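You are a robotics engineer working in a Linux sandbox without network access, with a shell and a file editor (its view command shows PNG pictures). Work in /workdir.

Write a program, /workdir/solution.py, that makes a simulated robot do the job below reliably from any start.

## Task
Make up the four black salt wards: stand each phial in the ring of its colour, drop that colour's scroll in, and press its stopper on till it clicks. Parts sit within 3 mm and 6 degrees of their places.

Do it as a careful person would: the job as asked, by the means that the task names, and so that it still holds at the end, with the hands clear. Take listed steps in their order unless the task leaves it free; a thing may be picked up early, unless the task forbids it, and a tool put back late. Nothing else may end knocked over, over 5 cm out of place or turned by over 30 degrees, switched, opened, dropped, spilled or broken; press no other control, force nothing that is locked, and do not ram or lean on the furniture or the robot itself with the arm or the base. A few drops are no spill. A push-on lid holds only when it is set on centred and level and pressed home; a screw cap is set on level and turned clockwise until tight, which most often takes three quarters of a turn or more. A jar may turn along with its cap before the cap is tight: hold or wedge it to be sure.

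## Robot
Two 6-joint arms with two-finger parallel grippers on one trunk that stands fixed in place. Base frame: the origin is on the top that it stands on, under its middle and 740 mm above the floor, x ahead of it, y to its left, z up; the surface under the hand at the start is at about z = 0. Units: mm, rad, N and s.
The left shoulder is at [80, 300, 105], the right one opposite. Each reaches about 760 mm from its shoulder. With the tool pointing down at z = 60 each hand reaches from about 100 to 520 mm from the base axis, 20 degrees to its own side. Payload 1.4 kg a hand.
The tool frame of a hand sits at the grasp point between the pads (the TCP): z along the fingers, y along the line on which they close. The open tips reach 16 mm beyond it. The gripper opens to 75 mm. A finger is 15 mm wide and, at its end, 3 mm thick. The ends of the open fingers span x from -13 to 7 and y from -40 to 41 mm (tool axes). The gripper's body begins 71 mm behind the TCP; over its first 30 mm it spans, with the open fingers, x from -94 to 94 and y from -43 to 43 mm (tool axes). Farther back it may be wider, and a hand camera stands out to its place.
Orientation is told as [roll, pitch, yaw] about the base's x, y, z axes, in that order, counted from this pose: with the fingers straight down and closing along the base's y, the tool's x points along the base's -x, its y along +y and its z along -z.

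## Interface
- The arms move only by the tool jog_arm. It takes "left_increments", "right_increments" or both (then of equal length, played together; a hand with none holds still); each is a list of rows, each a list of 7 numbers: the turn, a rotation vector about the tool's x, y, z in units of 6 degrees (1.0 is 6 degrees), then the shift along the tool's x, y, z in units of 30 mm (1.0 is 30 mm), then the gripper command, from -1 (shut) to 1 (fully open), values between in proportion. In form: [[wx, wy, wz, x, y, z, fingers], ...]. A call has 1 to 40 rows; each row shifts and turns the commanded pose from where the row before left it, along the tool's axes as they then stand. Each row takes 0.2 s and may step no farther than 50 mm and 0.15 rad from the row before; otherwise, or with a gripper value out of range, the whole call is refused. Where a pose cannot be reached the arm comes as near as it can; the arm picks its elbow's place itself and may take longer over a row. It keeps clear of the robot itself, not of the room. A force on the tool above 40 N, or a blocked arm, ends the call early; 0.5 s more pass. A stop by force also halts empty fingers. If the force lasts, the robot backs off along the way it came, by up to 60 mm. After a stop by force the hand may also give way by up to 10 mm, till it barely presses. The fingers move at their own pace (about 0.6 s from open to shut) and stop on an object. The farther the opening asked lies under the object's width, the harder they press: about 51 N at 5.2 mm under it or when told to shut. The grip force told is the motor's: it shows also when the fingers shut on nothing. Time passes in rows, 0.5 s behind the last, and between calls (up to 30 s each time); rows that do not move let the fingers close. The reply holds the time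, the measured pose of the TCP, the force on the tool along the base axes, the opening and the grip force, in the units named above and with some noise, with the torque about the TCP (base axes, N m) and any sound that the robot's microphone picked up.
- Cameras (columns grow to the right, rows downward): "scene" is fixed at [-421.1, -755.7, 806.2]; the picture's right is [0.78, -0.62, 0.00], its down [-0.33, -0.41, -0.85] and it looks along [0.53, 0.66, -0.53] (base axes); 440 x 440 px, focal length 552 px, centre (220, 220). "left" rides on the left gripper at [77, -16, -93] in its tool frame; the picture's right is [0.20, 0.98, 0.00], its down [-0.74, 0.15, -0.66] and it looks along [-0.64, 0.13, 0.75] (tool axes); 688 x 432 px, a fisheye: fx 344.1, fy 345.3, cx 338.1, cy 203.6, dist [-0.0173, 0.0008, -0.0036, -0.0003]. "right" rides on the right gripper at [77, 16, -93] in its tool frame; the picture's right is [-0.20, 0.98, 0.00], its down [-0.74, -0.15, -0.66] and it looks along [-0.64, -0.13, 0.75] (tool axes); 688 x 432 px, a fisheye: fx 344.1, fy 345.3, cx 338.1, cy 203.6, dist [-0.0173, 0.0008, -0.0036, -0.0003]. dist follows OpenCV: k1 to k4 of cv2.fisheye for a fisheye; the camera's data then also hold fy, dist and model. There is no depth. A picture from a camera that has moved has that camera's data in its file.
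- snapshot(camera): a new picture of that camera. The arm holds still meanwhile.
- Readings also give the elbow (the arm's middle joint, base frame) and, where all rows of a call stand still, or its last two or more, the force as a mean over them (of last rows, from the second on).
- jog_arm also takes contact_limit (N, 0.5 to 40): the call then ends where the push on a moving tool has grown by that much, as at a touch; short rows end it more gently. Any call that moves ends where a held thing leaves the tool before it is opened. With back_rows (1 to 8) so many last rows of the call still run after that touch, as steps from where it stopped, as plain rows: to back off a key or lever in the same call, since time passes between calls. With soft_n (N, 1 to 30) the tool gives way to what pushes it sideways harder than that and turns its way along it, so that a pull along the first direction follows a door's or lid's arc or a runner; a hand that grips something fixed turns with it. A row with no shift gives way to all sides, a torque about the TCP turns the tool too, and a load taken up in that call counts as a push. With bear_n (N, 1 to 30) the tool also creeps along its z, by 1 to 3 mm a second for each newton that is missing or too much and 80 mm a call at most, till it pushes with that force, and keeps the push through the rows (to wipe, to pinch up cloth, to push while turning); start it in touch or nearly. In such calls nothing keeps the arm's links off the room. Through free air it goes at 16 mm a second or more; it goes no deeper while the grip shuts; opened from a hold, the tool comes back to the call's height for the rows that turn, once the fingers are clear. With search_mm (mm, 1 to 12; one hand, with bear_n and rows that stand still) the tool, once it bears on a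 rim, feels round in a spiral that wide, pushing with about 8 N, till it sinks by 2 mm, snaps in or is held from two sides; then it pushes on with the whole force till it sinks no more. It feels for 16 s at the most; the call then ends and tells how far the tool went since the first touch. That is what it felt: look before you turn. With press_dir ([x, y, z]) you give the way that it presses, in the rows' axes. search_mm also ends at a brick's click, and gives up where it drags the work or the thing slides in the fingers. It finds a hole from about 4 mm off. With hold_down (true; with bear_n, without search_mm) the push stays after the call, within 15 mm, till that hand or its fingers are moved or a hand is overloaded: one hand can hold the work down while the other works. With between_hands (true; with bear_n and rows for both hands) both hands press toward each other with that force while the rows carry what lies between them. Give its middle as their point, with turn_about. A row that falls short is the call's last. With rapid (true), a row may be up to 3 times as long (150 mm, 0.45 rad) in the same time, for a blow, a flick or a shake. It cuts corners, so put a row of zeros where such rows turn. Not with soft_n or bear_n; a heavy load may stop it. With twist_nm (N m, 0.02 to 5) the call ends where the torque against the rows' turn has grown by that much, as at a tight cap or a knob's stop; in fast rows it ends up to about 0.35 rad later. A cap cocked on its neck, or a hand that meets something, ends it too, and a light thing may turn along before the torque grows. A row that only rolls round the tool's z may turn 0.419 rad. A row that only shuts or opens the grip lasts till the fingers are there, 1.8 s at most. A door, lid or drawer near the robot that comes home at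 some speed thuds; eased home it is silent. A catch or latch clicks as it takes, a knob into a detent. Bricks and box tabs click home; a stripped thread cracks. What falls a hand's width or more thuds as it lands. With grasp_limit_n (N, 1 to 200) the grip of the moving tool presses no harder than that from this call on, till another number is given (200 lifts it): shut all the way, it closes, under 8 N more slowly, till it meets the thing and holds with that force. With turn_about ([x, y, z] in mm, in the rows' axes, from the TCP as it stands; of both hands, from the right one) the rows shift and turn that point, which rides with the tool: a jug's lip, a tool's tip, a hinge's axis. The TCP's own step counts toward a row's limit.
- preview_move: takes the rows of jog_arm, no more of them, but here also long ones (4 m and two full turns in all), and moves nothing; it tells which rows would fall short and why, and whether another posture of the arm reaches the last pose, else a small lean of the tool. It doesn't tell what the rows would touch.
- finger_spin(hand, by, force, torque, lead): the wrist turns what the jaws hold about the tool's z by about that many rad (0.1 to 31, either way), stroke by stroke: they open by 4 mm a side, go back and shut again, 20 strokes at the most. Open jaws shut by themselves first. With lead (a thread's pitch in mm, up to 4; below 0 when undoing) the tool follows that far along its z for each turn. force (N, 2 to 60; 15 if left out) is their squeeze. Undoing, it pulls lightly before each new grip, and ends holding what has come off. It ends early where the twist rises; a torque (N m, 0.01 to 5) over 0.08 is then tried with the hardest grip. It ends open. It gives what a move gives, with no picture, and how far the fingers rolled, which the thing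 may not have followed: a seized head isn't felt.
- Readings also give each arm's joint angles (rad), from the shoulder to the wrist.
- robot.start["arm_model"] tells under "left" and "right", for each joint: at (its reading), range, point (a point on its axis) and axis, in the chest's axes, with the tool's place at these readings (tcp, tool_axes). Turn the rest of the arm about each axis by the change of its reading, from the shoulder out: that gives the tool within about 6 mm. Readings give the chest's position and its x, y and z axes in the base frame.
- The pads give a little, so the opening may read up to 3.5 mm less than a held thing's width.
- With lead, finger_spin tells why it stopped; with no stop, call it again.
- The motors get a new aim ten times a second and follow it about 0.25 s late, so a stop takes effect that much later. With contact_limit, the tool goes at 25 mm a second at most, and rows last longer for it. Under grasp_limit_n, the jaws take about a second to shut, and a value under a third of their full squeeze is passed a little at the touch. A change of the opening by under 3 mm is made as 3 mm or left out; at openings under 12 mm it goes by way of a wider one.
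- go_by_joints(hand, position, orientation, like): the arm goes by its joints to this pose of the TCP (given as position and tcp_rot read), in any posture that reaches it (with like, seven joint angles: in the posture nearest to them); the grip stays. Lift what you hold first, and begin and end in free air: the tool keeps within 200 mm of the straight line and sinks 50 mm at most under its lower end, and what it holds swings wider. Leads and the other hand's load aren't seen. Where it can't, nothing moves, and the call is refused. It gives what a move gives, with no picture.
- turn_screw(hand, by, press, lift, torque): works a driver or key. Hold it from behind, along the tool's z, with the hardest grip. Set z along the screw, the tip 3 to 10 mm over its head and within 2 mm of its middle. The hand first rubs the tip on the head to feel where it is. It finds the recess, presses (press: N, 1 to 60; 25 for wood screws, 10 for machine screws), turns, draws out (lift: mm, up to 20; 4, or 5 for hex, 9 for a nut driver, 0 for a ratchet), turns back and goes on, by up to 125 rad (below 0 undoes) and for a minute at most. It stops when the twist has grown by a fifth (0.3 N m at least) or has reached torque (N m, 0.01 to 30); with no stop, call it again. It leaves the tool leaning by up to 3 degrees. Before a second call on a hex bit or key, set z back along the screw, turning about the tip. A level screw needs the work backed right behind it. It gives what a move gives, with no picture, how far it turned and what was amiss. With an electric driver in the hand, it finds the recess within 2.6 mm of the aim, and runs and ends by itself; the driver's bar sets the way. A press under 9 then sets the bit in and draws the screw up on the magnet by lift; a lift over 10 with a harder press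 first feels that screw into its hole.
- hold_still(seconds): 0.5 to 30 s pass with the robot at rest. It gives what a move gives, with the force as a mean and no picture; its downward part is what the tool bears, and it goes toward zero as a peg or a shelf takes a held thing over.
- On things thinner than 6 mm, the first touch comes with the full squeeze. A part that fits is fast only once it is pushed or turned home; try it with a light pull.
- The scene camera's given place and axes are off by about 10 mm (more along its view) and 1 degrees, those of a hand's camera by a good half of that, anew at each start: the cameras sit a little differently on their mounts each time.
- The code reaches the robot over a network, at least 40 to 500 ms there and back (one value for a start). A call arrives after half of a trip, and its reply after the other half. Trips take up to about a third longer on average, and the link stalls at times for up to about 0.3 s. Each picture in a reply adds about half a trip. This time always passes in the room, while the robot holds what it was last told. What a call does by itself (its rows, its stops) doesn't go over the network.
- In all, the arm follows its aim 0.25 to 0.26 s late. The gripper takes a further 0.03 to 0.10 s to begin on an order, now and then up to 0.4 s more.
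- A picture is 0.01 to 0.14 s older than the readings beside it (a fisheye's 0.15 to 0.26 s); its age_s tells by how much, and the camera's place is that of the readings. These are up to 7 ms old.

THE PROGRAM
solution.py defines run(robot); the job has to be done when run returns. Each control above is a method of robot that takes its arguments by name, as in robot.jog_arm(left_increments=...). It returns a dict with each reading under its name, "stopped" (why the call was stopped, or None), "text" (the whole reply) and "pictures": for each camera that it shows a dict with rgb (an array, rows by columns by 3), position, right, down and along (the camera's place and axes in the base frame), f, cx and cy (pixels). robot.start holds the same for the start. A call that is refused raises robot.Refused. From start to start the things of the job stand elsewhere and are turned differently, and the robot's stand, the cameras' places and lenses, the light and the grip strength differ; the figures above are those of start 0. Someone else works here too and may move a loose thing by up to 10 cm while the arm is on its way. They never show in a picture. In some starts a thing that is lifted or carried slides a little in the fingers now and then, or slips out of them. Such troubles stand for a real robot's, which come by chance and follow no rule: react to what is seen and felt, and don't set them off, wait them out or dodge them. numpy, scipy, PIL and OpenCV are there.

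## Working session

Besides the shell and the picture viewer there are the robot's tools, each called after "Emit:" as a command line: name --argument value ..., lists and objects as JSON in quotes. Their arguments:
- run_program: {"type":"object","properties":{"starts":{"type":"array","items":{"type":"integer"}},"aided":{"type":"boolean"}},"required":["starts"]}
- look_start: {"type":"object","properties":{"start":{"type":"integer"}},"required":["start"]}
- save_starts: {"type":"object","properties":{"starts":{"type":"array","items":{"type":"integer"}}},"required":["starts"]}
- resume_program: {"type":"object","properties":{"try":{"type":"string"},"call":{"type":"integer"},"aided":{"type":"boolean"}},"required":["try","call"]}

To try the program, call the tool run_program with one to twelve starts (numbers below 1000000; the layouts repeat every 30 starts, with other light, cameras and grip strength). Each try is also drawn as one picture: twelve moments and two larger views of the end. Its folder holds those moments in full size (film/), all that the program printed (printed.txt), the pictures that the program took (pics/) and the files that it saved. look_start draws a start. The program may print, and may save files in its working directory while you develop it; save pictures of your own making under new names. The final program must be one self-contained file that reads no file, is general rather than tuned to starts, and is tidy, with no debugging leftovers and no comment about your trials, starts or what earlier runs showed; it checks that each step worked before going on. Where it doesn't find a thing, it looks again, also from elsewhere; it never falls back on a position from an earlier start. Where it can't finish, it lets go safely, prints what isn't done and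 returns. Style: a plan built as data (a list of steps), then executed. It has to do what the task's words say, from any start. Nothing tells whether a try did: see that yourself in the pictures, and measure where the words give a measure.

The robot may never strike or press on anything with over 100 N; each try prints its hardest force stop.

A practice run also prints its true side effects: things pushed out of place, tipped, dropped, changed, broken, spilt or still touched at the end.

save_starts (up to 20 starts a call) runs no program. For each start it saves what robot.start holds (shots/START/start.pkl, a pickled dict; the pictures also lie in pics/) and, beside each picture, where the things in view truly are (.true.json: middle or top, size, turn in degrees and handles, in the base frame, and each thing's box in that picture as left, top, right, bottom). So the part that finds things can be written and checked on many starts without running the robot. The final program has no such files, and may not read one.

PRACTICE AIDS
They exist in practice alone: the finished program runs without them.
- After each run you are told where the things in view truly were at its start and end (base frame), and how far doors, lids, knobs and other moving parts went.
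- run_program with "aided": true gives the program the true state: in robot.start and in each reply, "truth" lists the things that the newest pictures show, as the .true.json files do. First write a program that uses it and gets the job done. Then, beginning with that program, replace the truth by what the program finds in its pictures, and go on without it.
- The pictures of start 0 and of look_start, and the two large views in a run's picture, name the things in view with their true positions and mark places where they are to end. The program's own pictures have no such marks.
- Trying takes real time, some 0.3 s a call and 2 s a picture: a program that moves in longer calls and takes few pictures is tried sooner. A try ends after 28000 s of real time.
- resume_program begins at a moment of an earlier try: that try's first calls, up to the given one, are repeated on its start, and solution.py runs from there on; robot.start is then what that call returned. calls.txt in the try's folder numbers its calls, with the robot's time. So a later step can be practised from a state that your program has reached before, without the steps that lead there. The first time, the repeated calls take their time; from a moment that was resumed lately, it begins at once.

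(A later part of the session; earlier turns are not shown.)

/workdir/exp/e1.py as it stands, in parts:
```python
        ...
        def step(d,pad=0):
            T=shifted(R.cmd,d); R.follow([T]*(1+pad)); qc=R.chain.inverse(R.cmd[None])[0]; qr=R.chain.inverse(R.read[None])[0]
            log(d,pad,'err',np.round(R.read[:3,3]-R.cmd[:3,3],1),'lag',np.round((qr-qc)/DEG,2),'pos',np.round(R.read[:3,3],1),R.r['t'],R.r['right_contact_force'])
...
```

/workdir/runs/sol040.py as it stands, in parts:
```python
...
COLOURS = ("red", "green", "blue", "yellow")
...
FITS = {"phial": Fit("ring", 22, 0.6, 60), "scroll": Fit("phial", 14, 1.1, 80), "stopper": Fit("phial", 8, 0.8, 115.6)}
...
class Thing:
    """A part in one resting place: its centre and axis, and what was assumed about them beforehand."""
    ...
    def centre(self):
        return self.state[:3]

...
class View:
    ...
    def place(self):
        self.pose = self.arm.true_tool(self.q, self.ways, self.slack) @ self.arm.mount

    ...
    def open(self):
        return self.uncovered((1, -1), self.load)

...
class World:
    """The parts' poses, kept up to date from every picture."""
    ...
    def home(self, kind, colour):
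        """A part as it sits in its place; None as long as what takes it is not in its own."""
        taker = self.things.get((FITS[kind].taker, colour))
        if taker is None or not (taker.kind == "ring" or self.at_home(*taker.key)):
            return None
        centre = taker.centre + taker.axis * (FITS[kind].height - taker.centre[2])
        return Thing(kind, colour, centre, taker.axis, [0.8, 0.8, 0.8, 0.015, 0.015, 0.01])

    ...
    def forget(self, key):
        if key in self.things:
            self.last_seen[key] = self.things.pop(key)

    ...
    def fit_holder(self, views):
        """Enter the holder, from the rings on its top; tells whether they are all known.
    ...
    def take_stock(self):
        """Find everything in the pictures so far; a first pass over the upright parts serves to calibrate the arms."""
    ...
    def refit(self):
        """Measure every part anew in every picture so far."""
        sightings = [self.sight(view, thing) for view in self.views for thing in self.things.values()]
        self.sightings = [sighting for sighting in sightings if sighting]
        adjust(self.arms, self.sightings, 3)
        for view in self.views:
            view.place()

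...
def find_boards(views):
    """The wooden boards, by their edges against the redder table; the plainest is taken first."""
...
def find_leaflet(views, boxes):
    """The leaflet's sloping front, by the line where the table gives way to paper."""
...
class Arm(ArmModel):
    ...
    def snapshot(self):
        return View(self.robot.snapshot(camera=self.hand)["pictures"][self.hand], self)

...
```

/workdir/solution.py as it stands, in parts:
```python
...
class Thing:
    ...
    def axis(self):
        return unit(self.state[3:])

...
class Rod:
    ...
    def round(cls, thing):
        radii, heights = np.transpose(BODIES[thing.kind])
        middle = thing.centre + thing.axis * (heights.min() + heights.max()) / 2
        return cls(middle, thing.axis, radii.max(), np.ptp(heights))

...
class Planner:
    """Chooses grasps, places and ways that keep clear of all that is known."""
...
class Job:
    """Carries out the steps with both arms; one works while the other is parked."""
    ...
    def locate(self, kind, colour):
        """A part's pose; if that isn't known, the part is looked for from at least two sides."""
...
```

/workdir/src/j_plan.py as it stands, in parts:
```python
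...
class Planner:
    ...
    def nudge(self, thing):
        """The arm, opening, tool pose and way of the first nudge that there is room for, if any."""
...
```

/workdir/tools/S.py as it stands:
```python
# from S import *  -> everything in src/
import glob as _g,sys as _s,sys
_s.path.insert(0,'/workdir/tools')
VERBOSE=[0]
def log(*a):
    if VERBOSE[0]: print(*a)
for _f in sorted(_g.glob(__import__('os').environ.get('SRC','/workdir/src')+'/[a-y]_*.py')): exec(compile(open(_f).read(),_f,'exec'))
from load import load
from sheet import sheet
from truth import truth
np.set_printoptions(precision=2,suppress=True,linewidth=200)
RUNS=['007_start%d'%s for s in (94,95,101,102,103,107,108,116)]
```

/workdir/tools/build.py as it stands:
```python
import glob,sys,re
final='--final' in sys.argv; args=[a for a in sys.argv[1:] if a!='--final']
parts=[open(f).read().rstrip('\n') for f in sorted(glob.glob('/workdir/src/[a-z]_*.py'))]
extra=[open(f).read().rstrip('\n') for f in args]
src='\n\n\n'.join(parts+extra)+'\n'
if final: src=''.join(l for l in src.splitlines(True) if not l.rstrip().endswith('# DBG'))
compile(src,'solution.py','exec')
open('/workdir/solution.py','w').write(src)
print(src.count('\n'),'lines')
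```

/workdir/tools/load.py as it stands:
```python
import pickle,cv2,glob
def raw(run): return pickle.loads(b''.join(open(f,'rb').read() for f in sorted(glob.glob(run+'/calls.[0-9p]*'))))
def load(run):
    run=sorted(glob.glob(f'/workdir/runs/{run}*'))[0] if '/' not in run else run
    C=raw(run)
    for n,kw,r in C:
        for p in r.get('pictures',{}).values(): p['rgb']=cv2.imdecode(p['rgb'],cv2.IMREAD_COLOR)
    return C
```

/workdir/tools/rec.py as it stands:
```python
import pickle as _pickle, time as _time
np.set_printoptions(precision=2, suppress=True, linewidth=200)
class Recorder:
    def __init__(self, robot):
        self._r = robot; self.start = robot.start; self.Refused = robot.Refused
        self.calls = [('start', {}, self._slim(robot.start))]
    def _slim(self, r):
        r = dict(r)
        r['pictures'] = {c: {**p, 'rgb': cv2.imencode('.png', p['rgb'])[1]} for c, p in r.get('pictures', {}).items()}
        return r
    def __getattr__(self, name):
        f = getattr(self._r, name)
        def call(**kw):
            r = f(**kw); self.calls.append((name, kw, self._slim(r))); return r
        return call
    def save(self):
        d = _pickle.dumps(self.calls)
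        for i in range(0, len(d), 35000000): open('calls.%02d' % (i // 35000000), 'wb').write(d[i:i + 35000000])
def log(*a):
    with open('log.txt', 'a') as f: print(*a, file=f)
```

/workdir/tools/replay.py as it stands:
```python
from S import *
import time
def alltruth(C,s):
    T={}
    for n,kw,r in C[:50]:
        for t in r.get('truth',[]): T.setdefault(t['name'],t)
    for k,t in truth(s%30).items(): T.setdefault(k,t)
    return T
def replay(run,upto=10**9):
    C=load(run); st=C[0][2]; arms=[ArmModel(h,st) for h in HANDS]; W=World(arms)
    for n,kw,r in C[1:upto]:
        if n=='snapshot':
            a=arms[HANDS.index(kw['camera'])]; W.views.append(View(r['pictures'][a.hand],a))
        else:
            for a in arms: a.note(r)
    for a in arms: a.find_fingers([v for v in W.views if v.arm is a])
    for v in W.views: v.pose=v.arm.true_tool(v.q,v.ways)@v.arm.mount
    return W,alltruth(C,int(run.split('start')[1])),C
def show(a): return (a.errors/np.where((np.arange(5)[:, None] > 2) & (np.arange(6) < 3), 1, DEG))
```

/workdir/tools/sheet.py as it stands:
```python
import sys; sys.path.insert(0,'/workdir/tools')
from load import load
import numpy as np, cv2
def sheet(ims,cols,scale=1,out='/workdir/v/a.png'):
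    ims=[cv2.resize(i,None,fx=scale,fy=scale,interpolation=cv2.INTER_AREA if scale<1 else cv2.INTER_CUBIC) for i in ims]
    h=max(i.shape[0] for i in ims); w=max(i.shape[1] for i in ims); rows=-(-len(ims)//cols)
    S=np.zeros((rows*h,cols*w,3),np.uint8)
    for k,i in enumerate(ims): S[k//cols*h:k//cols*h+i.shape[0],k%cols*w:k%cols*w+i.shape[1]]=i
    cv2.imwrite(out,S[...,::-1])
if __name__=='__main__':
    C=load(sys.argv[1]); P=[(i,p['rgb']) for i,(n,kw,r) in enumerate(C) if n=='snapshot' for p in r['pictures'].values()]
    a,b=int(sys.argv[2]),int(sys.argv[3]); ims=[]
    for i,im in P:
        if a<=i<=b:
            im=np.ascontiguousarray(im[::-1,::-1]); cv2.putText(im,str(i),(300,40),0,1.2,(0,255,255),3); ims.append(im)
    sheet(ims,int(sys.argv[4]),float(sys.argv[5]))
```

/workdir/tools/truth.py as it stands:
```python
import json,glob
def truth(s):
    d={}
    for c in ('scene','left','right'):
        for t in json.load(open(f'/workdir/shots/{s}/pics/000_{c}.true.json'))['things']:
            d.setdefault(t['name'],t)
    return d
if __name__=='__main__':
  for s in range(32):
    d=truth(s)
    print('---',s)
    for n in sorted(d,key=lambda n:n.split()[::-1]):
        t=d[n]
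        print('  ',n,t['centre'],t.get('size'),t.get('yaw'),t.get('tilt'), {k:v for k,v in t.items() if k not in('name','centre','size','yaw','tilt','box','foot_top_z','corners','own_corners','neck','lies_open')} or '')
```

```bash
cd /workdir && cat > tools/near.py <<'E'
# puts stoppers in awkward places before the job goes on: by the right arm's base, and on the holder between two phials
_carry=Job.carry_out; _did=set()
def _co(self,step):
    W,P=self.world,self.planner
    if step.kind=='stopper' and step.colour not in _did:
        _did.add(step.colour); t=self.locate('stopper',step.colour)
        _n=Planner.nudges
        if len(_did)!=2: Planner.nudges=lambda s,t: itertools.islice(_n(s,t),1,None)
        try:
            log('   FORCED',t.state.round(2)); self.nudge(t); log('   AFTER',(self.locate(*t.key).centre-t.centre).round(1),self.locate(*t.key).axis.round(2))
        finally: Planner.nudges=_n
    return _carry(self,step)
Job.carry_out=_co
E
python3 tools/build.py tools/rec.py && cp solution.py runs/sol041.py && python3 tools/lint.py 120 | tail
```

```text
2233 lines
1388 250 if "reach" in reply["text"] or "heard" in reply["text"] or reply["stopped"]: log("   TEXT", [l[:170] for l in reply["text"].splitlines() if not l.startswith(("left_", "right_", "chest", "head ", "t:")) and "joints allow" not in l])  # DBG
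1706 195 log("   hop", thing, HANDS[hand], "lean", round(LEANS[lean] / DEG), "cost", totals.min().round(1), "direct", (departure + onward[0][0]).min().round(1), "to", target.state.round(1))  # DBG
1963 124 log("   gripped", arm.width, arm.reply[f"{arm.hand}_grip_force"], (arm.miss(grasp) @ grasp[:3, :3]).round(1))  # DBG
2018 140 log("   aim", arm.miss(pose).round(1), "lean", round(np.arccos(-pose[2, 2]) / DEG), self.goal(*arm.load.key).centre.round(1))  # DBG
2050 153 log("   entering", aside, (arm.miss(pose) @ turn(arm.chain.azimuth(pose[:3, 3]) * UP) - fit.entry * UP).round(1), round(arm.force, 1))  # DBG
2089 132 log("   bear", force, arm.miss(pose).round(1), arm.reply[f"{arm.hand}_contact_force"], arm.width, arm.sounds)  # DBG
UNUSED run 2189
UNUSED stand 2071
UNUSED press 2083
UNDEFINED set()
```

Emit:
run_program --starts '[2065,2047,2078,2113]' --aided true

```text
start 2065: the program ran to its end; ended at 609 s after 358 calls; force stops 0; side effects: none; picture: runs/041_start2065/film.png
truly, at the start (base frame, mm): soapstone holder middle [352.0, 71.0, 16.0], turned -5.0 degrees; green phial middle [392.0, 431.0, 54.0], turned -90.0 degrees; green scroll middle [358.0, -94.0, 36.0], turned -96.0 degrees; yellow phial middle [260.0, 431.0, 54.0], turned -90.0 degrees; yellow scroll middle [436.0, -246.0, 18.0], turned -150.0 degrees; red phial middle [458.0, 341.0, 54.0], turned -90.0 degrees; red scroll middle [274.0, -102.0, 36.0], turned -81.0 degrees; blue phial middle [326.0, 341.0, 54.0], turned -90.0 degrees; blue scroll middle [437.0, -69.0, 18.0], turned -134.0 degrees; green stopper middle [366.0, -141.0, 30.0], turned -137.0 degrees; yellow stopper middle [383.0, -279.0, 12.0], turned 162.0 degrees; red stopper middle [549.0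, -162.0, 12.0], turned -34.0 degrees; phial board middle [360.0, 391.0, 9.0], turned -90.0 degrees; stopper board middle [360.0, -159.0, 9.0], turned -90.0 degrees; ward set leaflet middle [617.0, 116.0, 133.0], turned -90.0 degrees; purple t-shirt middle [190.0, -490.0, 26.0], its own corners (two of the hem, then the upper outer ends) [[102.0, -443.0, 2.0], [218.0, -561.0, 2.0], [237.0, -539.0, 16.0], [168.0, -416.0, 1.0]], the middle of its top edge [297.0, -554.0, 8.0], 20% lying open
truly, at the end (base frame, mm): soapstone holder middle [352.0, 71.0, 16.0], turned -5.0 degrees; green phial middle [272.0, 78.0, 60.0], turned -162.0 degrees; green scroll middle [273.0, 77.0, 80.0], turned -97.0 degrees; yellow phial middle [325.0, 73.0, 60.0], turned -177.0 degrees; yellow scroll middle [324.0, 75.0, 80.0], turned -94.0 degrees; red phial middle [380.0, 69.0, 60.0], turned -126.0 degrees; red scroll middle [379.0, 67.0, 80.0], turned -46.0 degrees; blue phial middle [432.0, 64.0, 60.0], turned -131.0 degrees; blue scroll middle [433.0, 66.0, 80.0], turned -114.0 degrees; green stopper middle [272.0, 78.0, 113.0], turned -102.0 degrees; yellow stopper middle [325.0, 73.0, 113.0], turned -156.0 degrees; red stopper middle [380.0, 69.0, 113.0], turned 149.0 degrees; blue stopper middle [432.0, 64.0, 113.0], turned 1.0 degrees; phial board middle [360.0, 391.0, 9.0], turned -90.0 degrees; purple t-shirt middle [190.0, -490.0, 26.0], its own corners (two of the hem, then the upper outer ends) [[102.0, -443.0, 2.0], [218.0, -561.0, 2.0], [237.0, -539.0, 16.0], [168.0, -416.0, 1.0]], the middle of its top edge [297.0, -554.0, 8.0], 20% lying open; stopper board middle [360.0, -159.0, 9.0], turned -90.0 degrees
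setback: the right arm stopped short: stopped in row 10 (right hand): the held thing left the tool; the commanded pose is now the measured one

start 2047: the program ran to its end; ended at 723 s after 344 calls; force stops 0; side effects: none; picture: runs/041_start2047/film.png
truly, at the start (base frame, mm): soapstone holder middle [327.0, 102.0, 16.0], turned -37.0 degrees; green phial middle [392.0, 431.0, 54.0], turned -90.0 degrees; green scroll middle [376.0, -105.0, 36.0], turned -10.0 degrees; yellow phial middle [260.0, 431.0, 54.0], turned -90.0 degrees; yellow scroll middle [333.0, -53.0, 18.0], turned 135.0 degrees; red phial middle [458.0, 341.0, 54.0], turned -90.0 degrees; red scroll middle [195.0, -57.0, 8.0], turned 22.0 degrees; blue phial middle [326.0, 341.0, 54.0], turned -90.0 degrees; blue scroll middle [304.0, -151.0, 36.0], turned -147.0 degrees; green stopper middle [428.0, -127.0, 30.0], turned -108.0 degrees; yellow stopper middle [464.0, -263.0, 12.0], turned -43.0 degrees; red stopper middle [373.0, -202.0, 30.0], turned 127.0 degrees; blue stopper middle [157.0, -177.0, 12.0], turned -46.0 degrees; phial board middle [360.0, 391.0, 9.0], turned -90.0 degrees; stopper board middle [349.0, -157.0, 9.0], turned -90.0 degrees; purple t-shirt middle [190.0, -490.0, 26.0], its own corners (two of the hem, then the upper outer ends) [[102.0, -443.0, 2.0], [218.0, -561.0, 2.0], [237.0, -539.0, 16.0], [168.0, -416.0, 1.0]], the middle of its top edge [297.0, -554.0, 8.0], 20% lying open
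truly, at the end (base frame, mm): soapstone holder middle [327.0, 102.0, 16.0], turned -37.0 degrees; green phial middle [262.0, 151.0, 60.0], turned -149.0 degrees; green scroll middle [262.0, 150.0, 80.0], turned 2.0 degrees; yellow phial middle [305.0, 119.0, 60.0], turned -162.0 degrees; yellow scroll middle [304.0, 117.0, 80.0], turned 147.0 degrees; red phial middle [349.0, 86.0, 60.0], turned -126.0 degrees; red scroll middle [349.0, 86.0, 80.0], turned -49.0 degrees; blue phial middle [392.0, 53.0, 60.0], turned -139.0 degrees; blue scroll middle [392.0, 53.0, 80.0], turned -122.0 degrees; green stopper middle [262.0, 151.0, 113.0], turned -60.0 degrees; yellow stopper middle [305.0, 119.0, 113.0], turned -2.0 degrees; red stopper middle [349.0, 86.0, 113.0], turned 156.0 degrees; blue stopper middle [392.0, 53.0, 113.0], turned 2.0 degrees; purple t-shirt middle [190.0, -490.0, 26.0], its own corners (two of the hem, then the upper outer ends) [[102.0, -443.0, 2.0], [218.0, -561.0, 2.0], [237.0, -539.0, 16.0], [168.0, -416.0, 1.0]], the middle of its top edge [297.0, -554.0, 8.0], 20% lying open; phial board middle [360.0, 391.0, 9.0], turned -90.0 degrees; stopper board middle [349.0, -157.0, 9.0], turned -90.0 degrees

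start 2078: the program ran to its end; ended at 764 s after 403 calls; force stops 0; side effects: none; picture: runs/041_start2078/film.png
truly, at the start (base frame, mm): soapstone holder middle [438.0, 117.0, 16.0], turned -77.0 degrees; green phial middle [378.0, 439.0, 54.0], turned -87.0 degrees; green scroll middle [439.0, -133.0, 36.0], turned 63.0 degrees; yellow phial middle [246.0, 432.0, 54.0], turned -87.0 degrees; yellow scroll middle [495.0, -245.0, 18.0], turned 159.0 degrees; red phial middle [449.0, 353.0, 54.0], turned -87.0 degrees; red scroll middle [291.0, -100.0, 36.0], turned -133.0 degrees; blue phial middle [317.0, 346.0, 54.0], turned -87.0 degrees; blue scroll middle [320.0, -43.0, 18.0], turned -95.0 degrees; green stopper middle [419.0, -264.0, 12.0], turned -173.0 degrees; yellow stopper middle [444.0, -38.0, 12.0], turned 124.0 degrees; red stopper middle [449.0, -218.0, 30.0], turned -111.0 degrees; phial board middle [348.0, 398.0, 9.0], turned -87.0 degrees; stopper board middle [360.0, -159.0, 9.0], turned -90.0 degrees; purple t-shirt middle [190.0, -490.0, 26.0], its own corners (two of the hem, then the upper outer ends) [[102.0, -443.0, 2.0], [218.0, -561.0, 2.0], [237.0, -539.0, 16.0], [168.0, -416.0, 1.0]], the middle of its top edge [297.0, -554.0, 8.0], 20% lying open; ward set leaflet middle [628.0, 51.0, 133.0], turned -90.0 degrees
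truly, at the end (base frame, mm): soapstone holder middle [438.0, 117.0, 16.0], turned -77.0 degrees; green phial middle [419.0, 196.0, 60.0], turned -80.0 degrees; green scroll middle [420.0, 198.0, 80.0], turned 93.0 degrees; yellow phial middle [432.0, 143.0, 60.0], turned -177.0 degrees; yellow scroll middle [434.0, 143.0, 80.0], turned -144.0 degrees; red phial middle [444.0, 91.0, 60.0], turned -124.0 degrees; red scroll middle [443.0, 89.0, 80.0], turned -99.0 degrees; blue phial middle [456.0, 39.0, 60.0], turned -141.0 degrees; blue scroll middle [457.0, 37.0, 80.0], turned -79.0 degrees; green stopper middle [419.0, 196.0, 113.0], turned -157.0 degrees; yellow stopper middle [432.0, 143.0, 113.0], turned 148.0 degrees; red stopper middle [444.0, 91.0, 113.0], turned -76.0 degrees; blue stopper middle [456.0, 39.0, 113.0], turned -79.0 degrees; phial board middle [348.0, 398.0, 9.0], turned -87.0 degrees; purple t-shirt middle [190.0, -490.0, 26.0], its own corners (two of the hem, then the upper outer ends) [[102.0, -443.0, 2.0], [218.0, -561.0, 2.0], [237.0, -539.0, 16.0], [168.0, -416.0, 1.0]], the middle of its top edge [297.0, -554.0, 8.0], 20% lying open; stopper board middle [360.0, -159.0, 9.0], turned -90.0 degrees
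setback: the left arm stopped short: stopped in row 5 (left hand): the held thing left the tool; the commanded pose is now the measured one

start 2113: the program ran to its end; ended at 706 s after 361 calls; force stops 0; side effects: none; picture: runs/041_start2113/film.png
truly, at the start (base frame, mm): soapstone holder middle [363.0, -166.0, 16.0], turned -75.0 degrees; green phial middle [386.0, 134.0, 54.0], turned -94.0 degrees; green scroll middle [313.0, -579.0, 18.0], turned 64.0 degrees; yellow phial middle [254.0, 143.0, 54.0], turned -94.0 degrees; yellow scroll middle [426.0, -309.0, 18.0], turned 34.0 degrees; red phial middle [445.0, 40.0, 54.0], turned -94.0 degrees; red scroll middle [215.0, -365.0, 36.0], turned 94.0 degrees; blue phial middle [314.0, 49.0, 54.0], turned -94.0 degrees; blue scroll middle [335.0, -450.0, 36.0], turned 105.0 degrees; green stopper middle [513.0, -387.0, 12.0], turned -53.0 degrees; yellow stopper middle [286.0, -418.0, 30.0], turned 177.0 degrees; blue stopper middle [184.0, -563.0, 12.0], turned -93.0 degrees; purple t-shirt middle [190.0, -790.0, 26.0], its own corners (two of the hem, then the upper outer ends) [[102.0, -743.0, 2.0], [218.0, -861.0, 2.0], [237.0, -839.0, 16.0], [168.0, -716.0, 1.0]], the middle of its top edge [297.0, -854.0, 8.0], 20% lying open; phial board middle [351.0, 96.0, 9.0], turned -94.0 degrees; stopper board middle [327.0, -414.0, 9.0], turned -79.0 degrees
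truly, at the end (base frame, mm): soapstone holder middle [363.0, -166.0, 16.0], turned -75.0 degrees; green phial middle [342.0, -88.0, 60.0], turned -124.0 degrees; green scroll middle [342.0, -86.0, 80.0], turned 150.0 degrees; yellow phial middle [355.0, -140.0, 60.0], turned -76.0 degrees; yellow scroll middle [354.0, -141.0, 80.0], turned 58.0 degrees; red phial middle [369.0, -192.0, 60.0], turned -112.0 degrees; red scroll middle [368.0, -190.0, 80.0], turned -175.0 degrees; blue phial middle [384.0, -244.0, 60.0], turned 176.0 degrees; blue scroll middle [383.0, -244.0, 80.0], turned 156.0 degrees; green stopper middle [342.0, -88.0, 113.0], turned 114.0 degrees; yellow stopper middle [355.0, -140.0, 113.0], turned -141.0 degrees; red stopper middle [369.0, -192.0, 113.0], turned 80.0 degrees; blue stopper middle [384.0, -244.0, 113.0], turned -4.0 degrees; stopper board middle [327.0, -414.0, 9.0], turned -79.0 degrees; phial board middle [351.0, 96.0, 9.0], turned -94.0 degrees; ward set leaflet middle [627.0, -226.0, 133.0], turned -88.0 degrees
```

```bash
cd /workdir && grep -nE "drag|blue stopper|SETBACK" runs/041_start2065/log.txt | cut -c1-150; echo; grep -nE "^press|^drop|blue stopper|SETBACK" runs/038_start2065/log.txt | cut -c1-150 | head -24; cat tools/rec.py; tail -3 runs/038_start2065/calls.txt | cut -c1-150; tail -3 runs/040_start2065/calls.txt | cut -c1-150; grep -n "^press" runs/040_start2065/log.txt | sed -n 6,10p
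```

```text
12:   found blue stopper 0.92 [ 182.54 -227.78   14.      0.      0.      1.  ]
31:   found blue stopper 0.92 [ 183.12 -227.59   14.      0.      0.      1.  ]
309:   hop blue stopper right lean 30 cost 3.2 direct 3.2 to [434.9  65.1 116.1   0.    0.    1. ]
319:  SETBACK the right arm stopped short: stopped in row 10 (right hand): the held thing left the tool; the commanded pose is now the measured one
324:   votes blue stopper 0.0 0.68 0
328:   found blue stopper 0.88 [ 251.48 -110.62   32.      0.      0.      1.  ]
329:   hop blue stopper left lean 20 cost 0.0 direct 0.0 to [434.9  65.2 116.1   0.    0.    1. ]

12:   found blue stopper 0.93 [ 182.1  -227.68   14.      0.      0.      1.  ]
32:   found blue stopper 0.93 [ 182.92 -227.67   14.      0.      0.      1.  ]
138:drop red 133
165:drop green 156
188:drop blue 175
211:drop yellow 194
234:press red 214
283:press green 258
311:press blue 282
312:   hop blue stopper right lean 30 cost 3.3 direct 3.3 to [435.6  65.1 116.1   0.    0.    1. ]
315:   found blue stopper 0.88 [ 137.67 -270.07   14.      0.      0.      1.  ]
317:  SETBACK the blue stopper is not where it seemed
318:press blue 285
319:   hop blue stopper left lean -180 cost inf direct inf to [435.6  65.1 116.1   0.    0.    1. ]
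320:  SETBACK no grasp brings the blue stopper to its place
336:press blue 292
350:   found blue stopper 0.85 [ 138.25 -268.69   14.      0.      0.      1.  ]
351:   hop blue stopper left lean -180 cost inf direct inf to [435.6  65.2 116.1   0.    0.    1. ]
352:  SETBACK no grasp brings the blue stopper to its place
353:press blue 301
366:   found blue stopper 0.86 [ 138.3  -268.73   14.      0.      0.      1.  ]
367:   hop blue stopper left lean -180 cost inf direct inf to [435.6  65.2 116.1   0.    0.    1. ]
368:  SETBACK no grasp brings the blue stopper to its place
382:press yellow 316
import pickle as _pickle, time as _time
np.set_printoptions(precision=2, suppress=True, linewidth=200)
class Recorder:
    def __init__(self, robot):
        self._r = robot; self.start = robot.start; self.Refused = robot.Refused
        self.calls = [('start', {}, self._slim(robot.start))]
    def _slim(self, r):
        r = dict(r)
        r['pictures'] = {c: {**p, 'rgb': cv2.imencode('.png', p['rgb'])[1]} for c, p in r.get('pictures', {}).items()}
        return r
    def __getattr__(self, name):
        f = getattr(self._r, name)
        def call(**kw):
            r = f(**kw); self.calls.append((name, kw, self._slim(r))); return r
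        return call
    def save(self):
        d = _pickle.dumps(self.calls)
        for i in range(0, len(d), 35000000): open('calls.%02d' % (i // 35000000), 'wb').write(d[i:i + 35000000])
def log(*a):
    with open('log.txt', 'a') as f: print(*a, file=f)
697 1404.5 s snapshot
698 1409.4 s jog_arm
699 1412.3 s jog_arm
781 1567.8 s snapshot
782 1572.8 s jog_arm
783 1575.7 s jog_arm
514:press yellow 426
563:press yellow 461
598:press yellow 474
610:press yellow 478
701:press yellow 536
```

```bash
cd /workdir/tools && python3 - <<'E'
from S import *
C=load('038_start2065'); st=C[0][2]
import json
d={k:st[k] for k in ('arm_model','chest position')}
d=json.loads(json.dumps(d,default=lambda o:o.tolist()))
open('resume.py','w').write(f'''_FIRST={d!r}
_run=run
def run(robot):
    st=dict(robot.snapshot(camera='left')); st['pictures']=dict(st['pictures'])|robot.snapshot(camera='right')['pictures']
    class R:
        start=dict(robot.start)|_FIRST|st
        def __getattr__(s,n): return getattr(robot,n)
    _run(R())
_survey=Job.survey
def _sv(self):
    _survey(self); W=self.world
    for c in COLOURS:
        for k in FITS:
            t=W.things.get((k,c))
            if k!='stopper' or c not in LOOSE:
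                W.forget((k,c)); W.things[k,c]=W.home(k,c)
        if c not in LOOSE: self.clicked.add(c)
        elif ('stopper',c) not in W.things: W.last_seen['stopper',c]=W.home('stopper',c)
    W.refit()
Job.survey=_sv
ROUNDS=2
''')
E
echo "LOOSE=['blue']" > loose.py; cd ..; python3 tools/build.py tools/rec.py tools/resume.py tools/loose.py; tail -1 runs/038_start2065/calls.txt
```

```text
2259 lines
699 1412.3 s jog_arm
```

Emit:
resume_program --try "038_start2065" --call 699 --aided true

```text
start 2065: the program ran to its end; ended at 1674 s after 135 calls; force stops 0; side effects: none; picture: runs/042_start2065/film.png
truly, at the start (base frame, mm): soapstone holder middle [352.0, 71.0, 16.0], turned -5.0 degrees; green phial middle [392.0, 431.0, 54.0], turned -90.0 degrees; green scroll middle [358.0, -94.0, 36.0], turned -96.0 degrees; yellow phial middle [260.0, 431.0, 54.0], turned -90.0 degrees; yellow scroll middle [436.0, -246.0, 18.0], turned -150.0 degrees; red phial middle [458.0, 341.0, 54.0], turned -90.0 degrees; red scroll middle [274.0, -102.0, 36.0], turned -81.0 degrees; blue phial middle [326.0, 341.0, 54.0], turned -90.0 degrees; blue scroll middle [437.0, -69.0, 18.0], turned -134.0 degrees; green stopper middle [366.0, -141.0, 30.0], turned -137.0 degrees; yellow stopper middle [383.0, -279.0, 12.0], turned 162.0 degrees; red stopper middle [549.0, -162.0, 12.0], turned -34.0 degrees; phial board middle [360.0, 391.0, 9.0], turned -90.0 degrees; stopper board middle [360.0, -159.0, 9.0], turned -90.0 degrees; ward set leaflet middle [617.0, 116.0, 133.0], turned -90.0 degrees; purple t-shirt middle [190.0, -490.0, 26.0], its own corners (two of the hem, then the upper outer ends) [[102.0, -443.0, 2.0], [218.0, -561.0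, 2.0], [237.0, -539.0, 16.0], [168.0, -416.0, 1.0]], the middle of its top edge [297.0, -554.0, 8.0], 20% lying open
truly, at the end (base frame, mm): soapstone holder middle [352.0, 71.0, 16.0], turned -5.0 degrees; green phial middle [271.0, 79.0, 60.0], turned -157.0 degrees; green scroll middle [273.0, 78.0, 80.0], turned -84.0 degrees; yellow phial middle [325.0, 73.0, 60.0], turned -157.0 degrees; yellow scroll middle [326.0, 72.0, 80.0], turned -95.0 degrees; red phial middle [379.0, 69.0, 60.0], turned -138.0 degrees; red scroll middle [378.0, 69.0, 80.0], turned -47.0 degrees; blue phial middle [433.0, 64.0, 60.0], turned -132.0 degrees; blue scroll middle [433.0, 65.0, 80.0], turned -116.0 degrees; green stopper middle [271.0, 79.0, 113.0], turned -102.0 degrees; yellow stopper middle [325.0, 73.0, 113.0], turned -156.0 degrees; red stopper middle [379.0, 69.0, 113.0], turned 151.0 degrees; blue stopper middle [433.0, 64.0, 113.0], turned 48.0 degrees; phial board middle [360.0, 391.0, 9.0], turned -90.0 degrees; purple t-shirt middle [190.0, -490.0, 26.0], its own corners (two of the hem, then the upper outer ends) [[102.0, -443.0, 2.0], [218.0, -561.0, 2.0], [237.0, -539.0, 16.0], [168.0, -416.0, 1.0]], the middle of its top edge [297.0, -554.0, 8.0], 20% lying open; stopper board middle [360.0, -159.0, 9.0], turned -90.0 degrees
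setback: the right arm stopped short: out of reach
```

```bash
cd /workdir && awk '/^press/{p=1} p' runs/042_start2065/log.txt | grep -vE "view |route" | cut -c1-220 | head -50; echo "LOOSE=['yellow']" > tools/loose.py; python3 tools/build.py tools/rec.py tools/resume.py tools/loose.py
```

```text
press blue 49
   hop blue stopper left lean -180 cost inf direct inf to [434.2  62.6 115.9   0.    0.    1. ]
   drag blue stopper right 13.2 [-0.28  0.31 -0.91] [21.9  9.8  0. ]
   TEXT ["right hand out of reach, approached as far as the arm can: row 12 (row 12: the arm would meet the robot's body; short by 11.0 mm and 0.035 rad)"]
  SETBACK the right arm stopped short: out of reach
press blue 51
   hop blue stopper left lean -180 cost inf direct inf to [434.2  62.6 115.9   0.    0.    1. ]
   drag blue stopper right 13.2 [-0.28  0.31 -0.91] [21.9  9.8  0. ]
   shift [0. 0. 0. 0. 0. 0.] at [ 135.88 -270.93   14.06   -0.      0.01    1.  ]
   dragged [10.1  7.3  7.3] 5.209606511052443 13.6
  locate ('stopper', 'blue') [ 135.87 -270.87   14.06]
  locate ('stopper', 'blue') [ 135.87 -270.87   14.06]
  locate ('stopper', 'blue') [ 135.87 -270.87   14.06]
  locate ('stopper', 'blue') [ 135.87 -270.87   14.06]
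   found blue stopper 0.84 [ 137.35 -264.82   14.      0.      0.      1.  ]
   hop blue stopper left lean -180 cost inf direct inf to [434.2  62.6 115.9   0.    0.    1. ]
   drag blue stopper right 13.2 [-0.33  0.37 -0.87] [21.9  9.8  0. ]
   shift [0. 0. 0. 0. 0. 0.] at [ 137.23 -264.63   14.03   -0.      0.      1.  ]
   dragged [13.1  8.8  8.1] 5.207686626516615 13.6
  locate ('stopper', 'blue') [ 137.23 -264.63   14.04]
  locate ('stopper', 'blue') [ 137.23 -264.63   14.04]
  locate ('stopper', 'blue') [ 137.23 -264.63   14.04]
  locate ('stopper', 'blue') [ 137.23 -264.63   14.04]
   found blue stopper 0.84 [ 138.51 -257.97   14.      0.      0.      1.  ]
   hop blue stopper right lean -20 cost 26.1 direct inf to [ 290.  -159.    33.7   -0.2   -0.2    1. ]
   shift [ 0.04 -0.12  0.02 -0.01  0.01 -0.  ] at [ 138.45 -258.02   14.     -0.01    0.01    1.  ]
   at grasp [-0.6  0.2  0. ]
   gripped 25.3 57.2 [-0.4  0.2  0.3]
   load (0, 0, 0) 0.99 0.93 [-0.3 -0.1  0.4] 1.7
   load (0, 0, 0) 0.91 0.94 [-0.1 -0.1 -0.2] 1.4
   set down [-0.1  0.5  0.1] 1.6792855623746665
  locate ('stopper', 'blue') [ 289.93 -158.53   33.83]
  locate ('stopper', 'blue') [ 289.93 -158.53   33.83]
   found blue stopper 0.85 [ 294.26 -156.98   32.      0.      0.      1.  ]
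   hop blue stopper left lean 20 cost 0.0 direct 0.0 to [434.2  62.7 115.9   0.    0.    1. ]
   shift [ 0.19  0.02 -0.07 -0.    0.01 -0.  ] at [ 294.13 -156.73   31.8    -0.      0.01    1.  ]
   at grasp [-1.4  0.3 -0.9]
   gripped 25.3 56.8 [-2.7 -0.7 -0.6]
   load (0, 0, 0) 0.79 0.82 [-0.6 -0.  -0.1] 1.0
   load (0, 0, 0) 0.81 0.81 [-0.  -0.   0.1] 0.7
   aim [-14.9  10.1  64.7] lean 20 [434.   62.6 115.9]
   load (0, 0, 0) 0.73 0.81 [ 0.  -0.   0.2] 0.9
   trust 3
   aim [-0.6 -2.  21.8] lean 20 [433.9  62.6 115.9]
      miss [ 0.7 -2.9 -0.1]
      miss [ 0.4 -1.9 -1.6]
      miss [ 0.1 -1.5  0.8]
      miss [-0.4 -1.5 -0.2]
      miss [ 0.5 -0.6  0. ]
   entering (0, 0) [ 1.4 -0.5 -7.1] 2.2
2259 lines
```

Emit:
resume_program --try "040_start2065" --call 783 --aided true

```text
start 2065: the program ran to its end; ended at 1640 s after 50 calls; force stops 0; side effects: none; picture: runs/043_start2065/film.png
truly, at the start (base frame, mm): soapstone holder middle [352.0, 71.0, 16.0], turned -5.0 degrees; green phial middle [392.0, 431.0, 54.0], turned -90.0 degrees; green scroll middle [358.0, -94.0, 36.0], turned -96.0 degrees; yellow phial middle [260.0, 431.0, 54.0], turned -90.0 degrees; yellow scroll middle [436.0, -246.0, 18.0], turned -150.0 degrees; red phial middle [458.0, 341.0, 54.0], turned -90.0 degrees; red scroll middle [274.0, -102.0, 36.0], turned -81.0 degrees; blue phial middle [326.0, 341.0, 54.0], turned -90.0 degrees; blue scroll middle [437.0, -69.0, 18.0], turned -134.0 degrees; green stopper middle [366.0, -141.0, 30.0], turned -137.0 degrees; yellow stopper middle [383.0, -279.0, 12.0], turned 162.0 degrees; red stopper middle [549.0, -162.0, 12.0], turned -34.0 degrees; phial board middle [360.0, 391.0, 9.0], turned -90.0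 degrees; stopper board middle [360.0, -159.0, 9.0], turned -90.0 degrees; ward set leaflet middle [617.0, 116.0, 133.0], turned -90.0 degrees; purple t-shirt middle [190.0, -490.0, 26.0], its own corners (two of the hem, then the upper outer ends) [[102.0, -443.0, 2.0], [218.0, -561.0, 2.0], [237.0, -539.0, 16.0], [168.0, -416.0, 1.0]], the middle of its top edge [297.0, -554.0, 8.0], 20% lying open
truly, at the end (base frame, mm): soapstone holder middle [352.0, 71.0, 16.0], turned -5.0 degrees; green phial middle [272.0, 79.0, 60.0], turned -163.0 degrees; green scroll middle [270.0, 78.0, 80.0], turned -96.0 degrees; yellow phial middle [325.0, 74.0, 60.0], turned -157.0 degrees; yellow scroll middle [327.0, 74.0, 80.0], turned -91.0 degrees; red phial middle [379.0, 69.0, 60.0], turned -138.0 degrees; red scroll middle [378.0, 70.0, 80.0], turned -56.0 degrees; blue phial middle [433.0, 65.0, 60.0], turned -134.0 degrees; blue scroll middle [434.0, 65.0, 80.0], turned -109.0 degrees; green stopper middle [272.0, 79.0, 113.0], turned 177.0 degrees; yellow stopper middle [300.0, 71.0, 46.0], turned -66.0 degrees; red stopper middle [379.0, 69.0, 113.0], turned 151.0 degrees; blue stopper middle [433.0, 65.0, 113.0], turned -128.0 degrees; purple t-shirt middle [190.0, -490.0, 26.0], its own corners (two of the hem, then the upper outer ends) [[102.0, -443.0, 2.0], [218.0, -561.0, 2.0], [237.0, -539.0, 16.0], [168.0, -416.0, 1.0]], the middle of its top edge [297.0, -554.0, 8.0], 20% lying open; phial board middle [360.0, 391.0, 9.0], turned -90.0 degrees; stopper board middle [360.0, -159.0, 9.0], turned -90.0 degrees
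Traceback (most recent call last):
  File "solution.py", line 2191, in run
    try: main(robot)  # DBG
         ~~~~^^^^^^^
  File "solution.py", line 2197, in main
    attempt(robot, job.review if number else job.survey)
    ~~~~~~~^^^^^^^^^^^^^^^^^^^^^^^^^^^^^^^^^^^^^^^^^^^^^
  File "solution.py", line 2161, in attempt
    task(*arguments)
    ~~~~^^^^^^^^^^^^
  File "solution.py", line 2254, in _sv
    W.refit()
    ~~~~~~~^^
  File "solution.py", line 1171, in refit
    sightings = [self.sight(view, thing) for view in self.views for thing in self.things.values()]
                 ~~~~~~~~~~^^^^^^^^^^^^^
  File "solution.py", line 1152, in sight
    if np.linalg.norm(thing.centre - view.eye) > 450 or unit(thing.centre - view.eye) @ view.pose[:3, 2] < 0.5:
                      ^^^^^^^^^^^^
AttributeError: 'NoneType' object has no attribute 'centre'
```

```bash
cd /workdir && grep found runs/043_start2065/log.txt | tail -14 | cut -c1-120; grep "found.* ring" runs/040_start2065/log.txt | sed -n 5,8p
```

```text
   found yellow phial 0.49 [324.17  63.65  60.     0.     0.     1.  ]
   found red ring 0.87 [381.75  69.81  32.     0.     0.     1.  ]
   found green ring 0.88 [272.81  79.59  32.     0.     0.     1.  ]
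   found blue ring 0.9 [436.32  64.71  32.     0.     0.     1.  ]
   found yellow ring 0.75 [327.37  74.74  32.     0.     0.     1.  ]
```

```bash
cd /workdir && cat runs/043_start2065/log.txt | head -20 | cut -c1-160; cd tools; cat ps.py; rm -f ../v/a.png; python3 ps.py 043_start2065 0 12 4 0.45
```

```text
fingers [-4.7 -2.6  9.2]
fingers [  6.9  -0.2 -13.2]
   board stopper board 1.78
   board phial board 1.16
   leaflet 1.13
   board stopper board 1.78
   board phial board 1.16
   leaflet 1.13
   found yellow phial 0.49 [324.17  63.65  60.     0.     0.     1.  ]
Traceback (most recent call last):
  File "solution.py", line 2191, in run
    try: main(robot)  # DBG
         ~~~~^^^^^^^
  File "solution.py", line 2197, in main
    attempt(robot, job.review if number else job.survey)
    ~~~~~~~^^^^^^^^^^^^^^^^^^^^^^^^^^^^^^^^^^^^^^^^^^^^^
  File "solution.py", line 2161, in attempt
    task(*arguments)
    ~~~~^^^^^^^^^^^^
  File "solution.py", line 2254, in _sv
# ps.py RUN A B COLS SCALE [crop] : sheet of a try's pics
import sys,glob,cv2,numpy as np
from sheet import sheet
run,a,b,cols,sc=sys.argv[1:6]; ims=[]
for f in sorted(glob.glob(f'/workdir/runs/{run}/pics/*.png')):
    n=int(f.split('/')[-1].split('_')[0])
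    if int(a)<=n<=int(b):
        im=cv2.imread(f)[::-1,::-1,::-1]
        if len(sys.argv)>6: im=im[130:370,230:470]
        im=np.ascontiguousarray(im); cv2.putText(im,str(n),(5,25),0,.8,(0,255,255),2); ims.append(im)
sheet(ims,int(cols),float(sc))Traceback (most recent call last):
  File "/workdir/tools/ps.py", line 11, in <module>
    sheet(ims,int(cols),float(sc))
    ~~~~~^^^^^^^^^^^^^^^^^^^^^^^^^
  File "/workdir/tools/sheet.py", line 6, in sheet
    h=max(i.shape[0] for i in ims); w=max(i.shape[1] for i in ims); rows=-(-len(ims)//cols)
ValueError: max() iterable argument is empty
```

View /workdir/v/a.png

```text
The path /workdir/v/a.png does not exist. Please provide a valid path.
```

```bash
cd /workdir/tools && head -2 ../runs/040_start2065/log.txt && python3 - <<'E'
from replay import *
W,T,C=replay('040_start2065',50); W.take_stock()
E=[a.errors.tolist() for a in W.arms]; R={c:W.things['ring',c].centre.tolist() for c in COLOURS}
open('loose.py','w').write(f'''LOOSE=['yellow']
def _ts(self):
    for a,e in zip(self.arms,{E!r}): a.errors=np.array(e)
    for v in self.views: v.place()
    self.boxes=find_boards(self.views); self.leaflet=find_leaflet(self.views,self.boxes.values())
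    for c,p in {R!r}.items(): self.things['ring',c]=Thing('ring',c,np.array(p))
    self.fit_holder(self.views)
World.take_stock=_ts
''')
E
cd ..; python3 tools/build.py tools/rec.py tools/resume.py tools/loose.py
```

```text
fingers [-5.5 -2.   9.2]
fingers [  7.   -0.2 -13.3]
2266 lines
```

Emit:
resume_program --try "040_start2065" --call 783 --aided true

```text
start 2065: the program ran to its end; ended at 1853 s after 136 calls; force stops 0; side effects: none; picture: runs/044_start2065/film.png
truly, at the start (base frame, mm): soapstone holder middle [352.0, 71.0, 16.0], turned -5.0 degrees; green phial middle [392.0, 431.0, 54.0], turned -90.0 degrees; green scroll middle [358.0, -94.0, 36.0], turned -96.0 degrees; yellow phial middle [260.0, 431.0, 54.0], turned -90.0 degrees; yellow scroll middle [436.0, -246.0, 18.0], turned -150.0 degrees; red phial middle [458.0, 341.0, 54.0], turned -90.0 degrees; red scroll middle [274.0, -102.0, 36.0], turned -81.0 degrees; blue phial middle [326.0, 341.0, 54.0], turned -90.0 degrees; blue scroll middle [437.0, -69.0, 18.0], turned -134.0 degrees; green stopper middle [366.0, -141.0, 30.0], turned -137.0 degrees; yellow stopper middle [383.0, -279.0, 12.0], turned 162.0 degrees; red stopper middle [549.0, -162.0, 12.0], turned -34.0 degrees; phial board middle [360.0, 391.0, 9.0], turned -90.0 degrees; stopper board middle [360.0, -159.0, 9.0], turned -90.0 degrees; ward set leaflet middle [617.0, 116.0, 133.0], turned -90.0 degrees; purple t-shirt middle [190.0, -490.0, 26.0], its own corners (two of the hem, then the upper outer ends) [[102.0, -443.0, 2.0], [218.0, -561.0, 2.0], [237.0, -539.0, 16.0], [168.0, -416.0, 1.0]], the middle of its top edge [297.0, -554.0, 8.0], 20% lying open
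truly, at the end (base frame, mm): soapstone holder middle [352.0, 71.0, 16.0], turned -5.0 degrees; green phial middle [272.0, 78.0, 60.0], turned -163.0 degrees; green scroll middle [270.0, 78.0, 80.0], turned -96.0 degrees; yellow phial middle [326.0, 74.0, 60.0], turned -155.0 degrees; yellow scroll middle [327.0, 75.0, 80.0], turned -90.0 degrees; red phial middle [379.0, 69.0, 60.0], turned -138.0 degrees; red scroll middle [378.0, 70.0, 80.0], turned -56.0 degrees; blue phial middle [433.0, 65.0, 60.0], turned -134.0 degrees; blue scroll middle [434.0, 65.0, 80.0], turned -109.0 degrees; green stopper middle [272.0, 78.0, 113.0], turned 177.0 degrees; yellow stopper middle [326.0, 74.0, 113.0], turned 83.0 degrees; red stopper middle [379.0, 69.0, 113.0], turned 151.0 degrees; blue stopper middle [433.0, 65.0, 113.0], turned -128.0 degrees; phial board middle [360.0, 391.0, 9.0], turned -90.0 degrees; purple t-shirt middle [190.0, -490.0, 26.0], its own corners (two of the hem, then the upper outer ends) [[102.0, -443.0, 2.0], [218.0, -561.0, 2.0], [237.0, -539.0, 16.0], [168.0, -416.0, 1.0]], the middle of its top edge [297.0, -554.0, 8.0], 20% lying open; stopper board middle [360.0, -159.0, 9.0], turned -90.0 degrees
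setback: the yellow stopper is not where it seemed
```

```bash
cd /workdir && awk '/^press/{p=1} p' runs/044_start2065/log.txt | grep -vE "view |route|locate \(" | cut -c1-220 | head -50
```

```text
press yellow 49
   votes yellow stopper 0.0 0.91 0
   found yellow stopper 0.67 [305.76  73.68  45.2   -0.94  -0.34   0.  ]
   hop yellow stopper left lean -180 cost inf direct inf to [327.2  74.3 116.1   0.    0.    1. ]
   drag yellow stopper left 0 [-0.05 -0.5  -0.87] [-15. -26.   0.]
   found yellow stopper 0.84 [304.66  72.63  45.2    0.87   0.5    0.  ]
   shift [-0.44 -0.18  0.08  1.76  0.78 -0.08] at [304.74  72.96  45.41   0.91   0.41  -0.  ]
  SETBACK the yellow stopper is not where it seemed
press yellow 57
   hop yellow stopper left lean -180 cost inf direct inf to [327.2  74.3 116.    0.    0.    1. ]
   drag yellow stopper left 0 [ 0.15 -0.69 -0.71] [ -9.3 -28.5   0. ]
   found yellow stopper 0.82 [306.13  72.76  45.2    0.77   0.64   0.  ]
   shift [ 0.44  0.16 -0.14 -0.05  0.08  0.01] at [305.35  73.11  45.4    0.86   0.48   0.01]
   dragged [-10.9 -28.8   0.5] 1.3490737563232043 0.0
   found yellow stopper 0.7 [318.99  50.17  45.2    0.77   0.64   0.  ]
   hop yellow stopper right lean 135 cost 26.9 direct inf to [ 290.  -159.    32.     1.    -0.    -0.2]
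   found yellow stopper 0.83 [319.26  50.09  45.2    0.77   0.64   0.  ]
   shift [-0.01 -0.16  0.06  0.01 -0.02 -0.01] at [319.74  49.99  45.26   0.78   0.63   0.01]
   at grasp [ 1.1  0.4 -0.4]
   gripped 25.3 56.9 [-1.3  1.   0.3]
   load (0, 0, 0) 0.81 0.62 [-0.6  0.7  1.4] 5.7
   load (0, 0, 0) 0.81 0.62 [-0.5  1.   2.7] 4.6
   slid? (0, 0, 4) 0.61 0.98 [-0.88  0.13 -0.35 -0.01  0.01 -0.01]
   load (0, 0, 0) 0.81 0.61 [-0.4  1.9  3.5] 2.5
   slid? (0, 0, 0) 0.59 1.04 [-1.43 -0.16  1.03  0.05 -0.    0.05]
   load (0, 0, 0) 0.88 0.81 [0.1 0.5 0.5] 3.3
   set down [ 0.5  0.2 -0.1] 2.355843797877949
   votes yellow stopper 0.0 1.0 0
   found yellow stopper 0.87 [ 287.98 -164.32   31.2     1.      0.      0.  ]
   hop yellow stopper right lean 75 cost 14.0 direct 14.0 to [327.2  74.3 116.    0.    0.    1. ]
   found yellow stopper 0.89 [ 287.9  -164.36   31.2     1.      0.      0.  ]
   shift [-0.09  0.03  0.11 -0.   -0.   -0.  ] at [ 288.02 -164.17   31.28    1.     -0.02   -0.  ]
   at grasp [ 0.  -0.6 -0.1]
   gripped 25.3 57.0 [ 0.2 -0.3  0.5]
   load (0, 0, 0) 0.82 0.91 [ 0.1 -0.2  0.4] 1.5
   load (0, 0, 0) 0.88 0.87 [ 0.   0.1 -0.3] 1.1
   aim [-10.7 -48.6  37. ] lean 75 [327.2  74.3 116. ]
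   load (0, 0, 0) 0.79 0.84 [-0.   0.1 -0.2] 0.8
   trust 0
   load (0, 0, 0) 0.88 0.9 [-0.   0.   0.2] 0.9
   votes green scroll 0.67 0.62 0.21
   votes green scroll 0.48 0.37 0.1
   votes green scroll 0.67 0.7 0.2
   votes blue phial 0.82 0.29 0
   votes blue scroll 0.6 0.84 0.36
   votes yellow scroll 0.74 0.75 0.55
   votes yellow scroll 0.74 0.8 0.44
   votes yellow scroll 0.75 0.81 0.48
   load (0, 0, 0) 0.92 0.85 [ 0.   0.1 -0.2] 0.9
   aim [  0.6 -47.5  38. ] lean 75 [327.2  74.2 116. ]
```

```bash
cd /workdir && cp -r src runs/src_ctx12b
python3 tools/build.py tools/rec.py && cp solution.py runs/sol045.py; rm -f runs/038_start20{22,57,01,76,07,58}/calls.0* runs/031_*/calls.0*
```

```text
2233 lines
```

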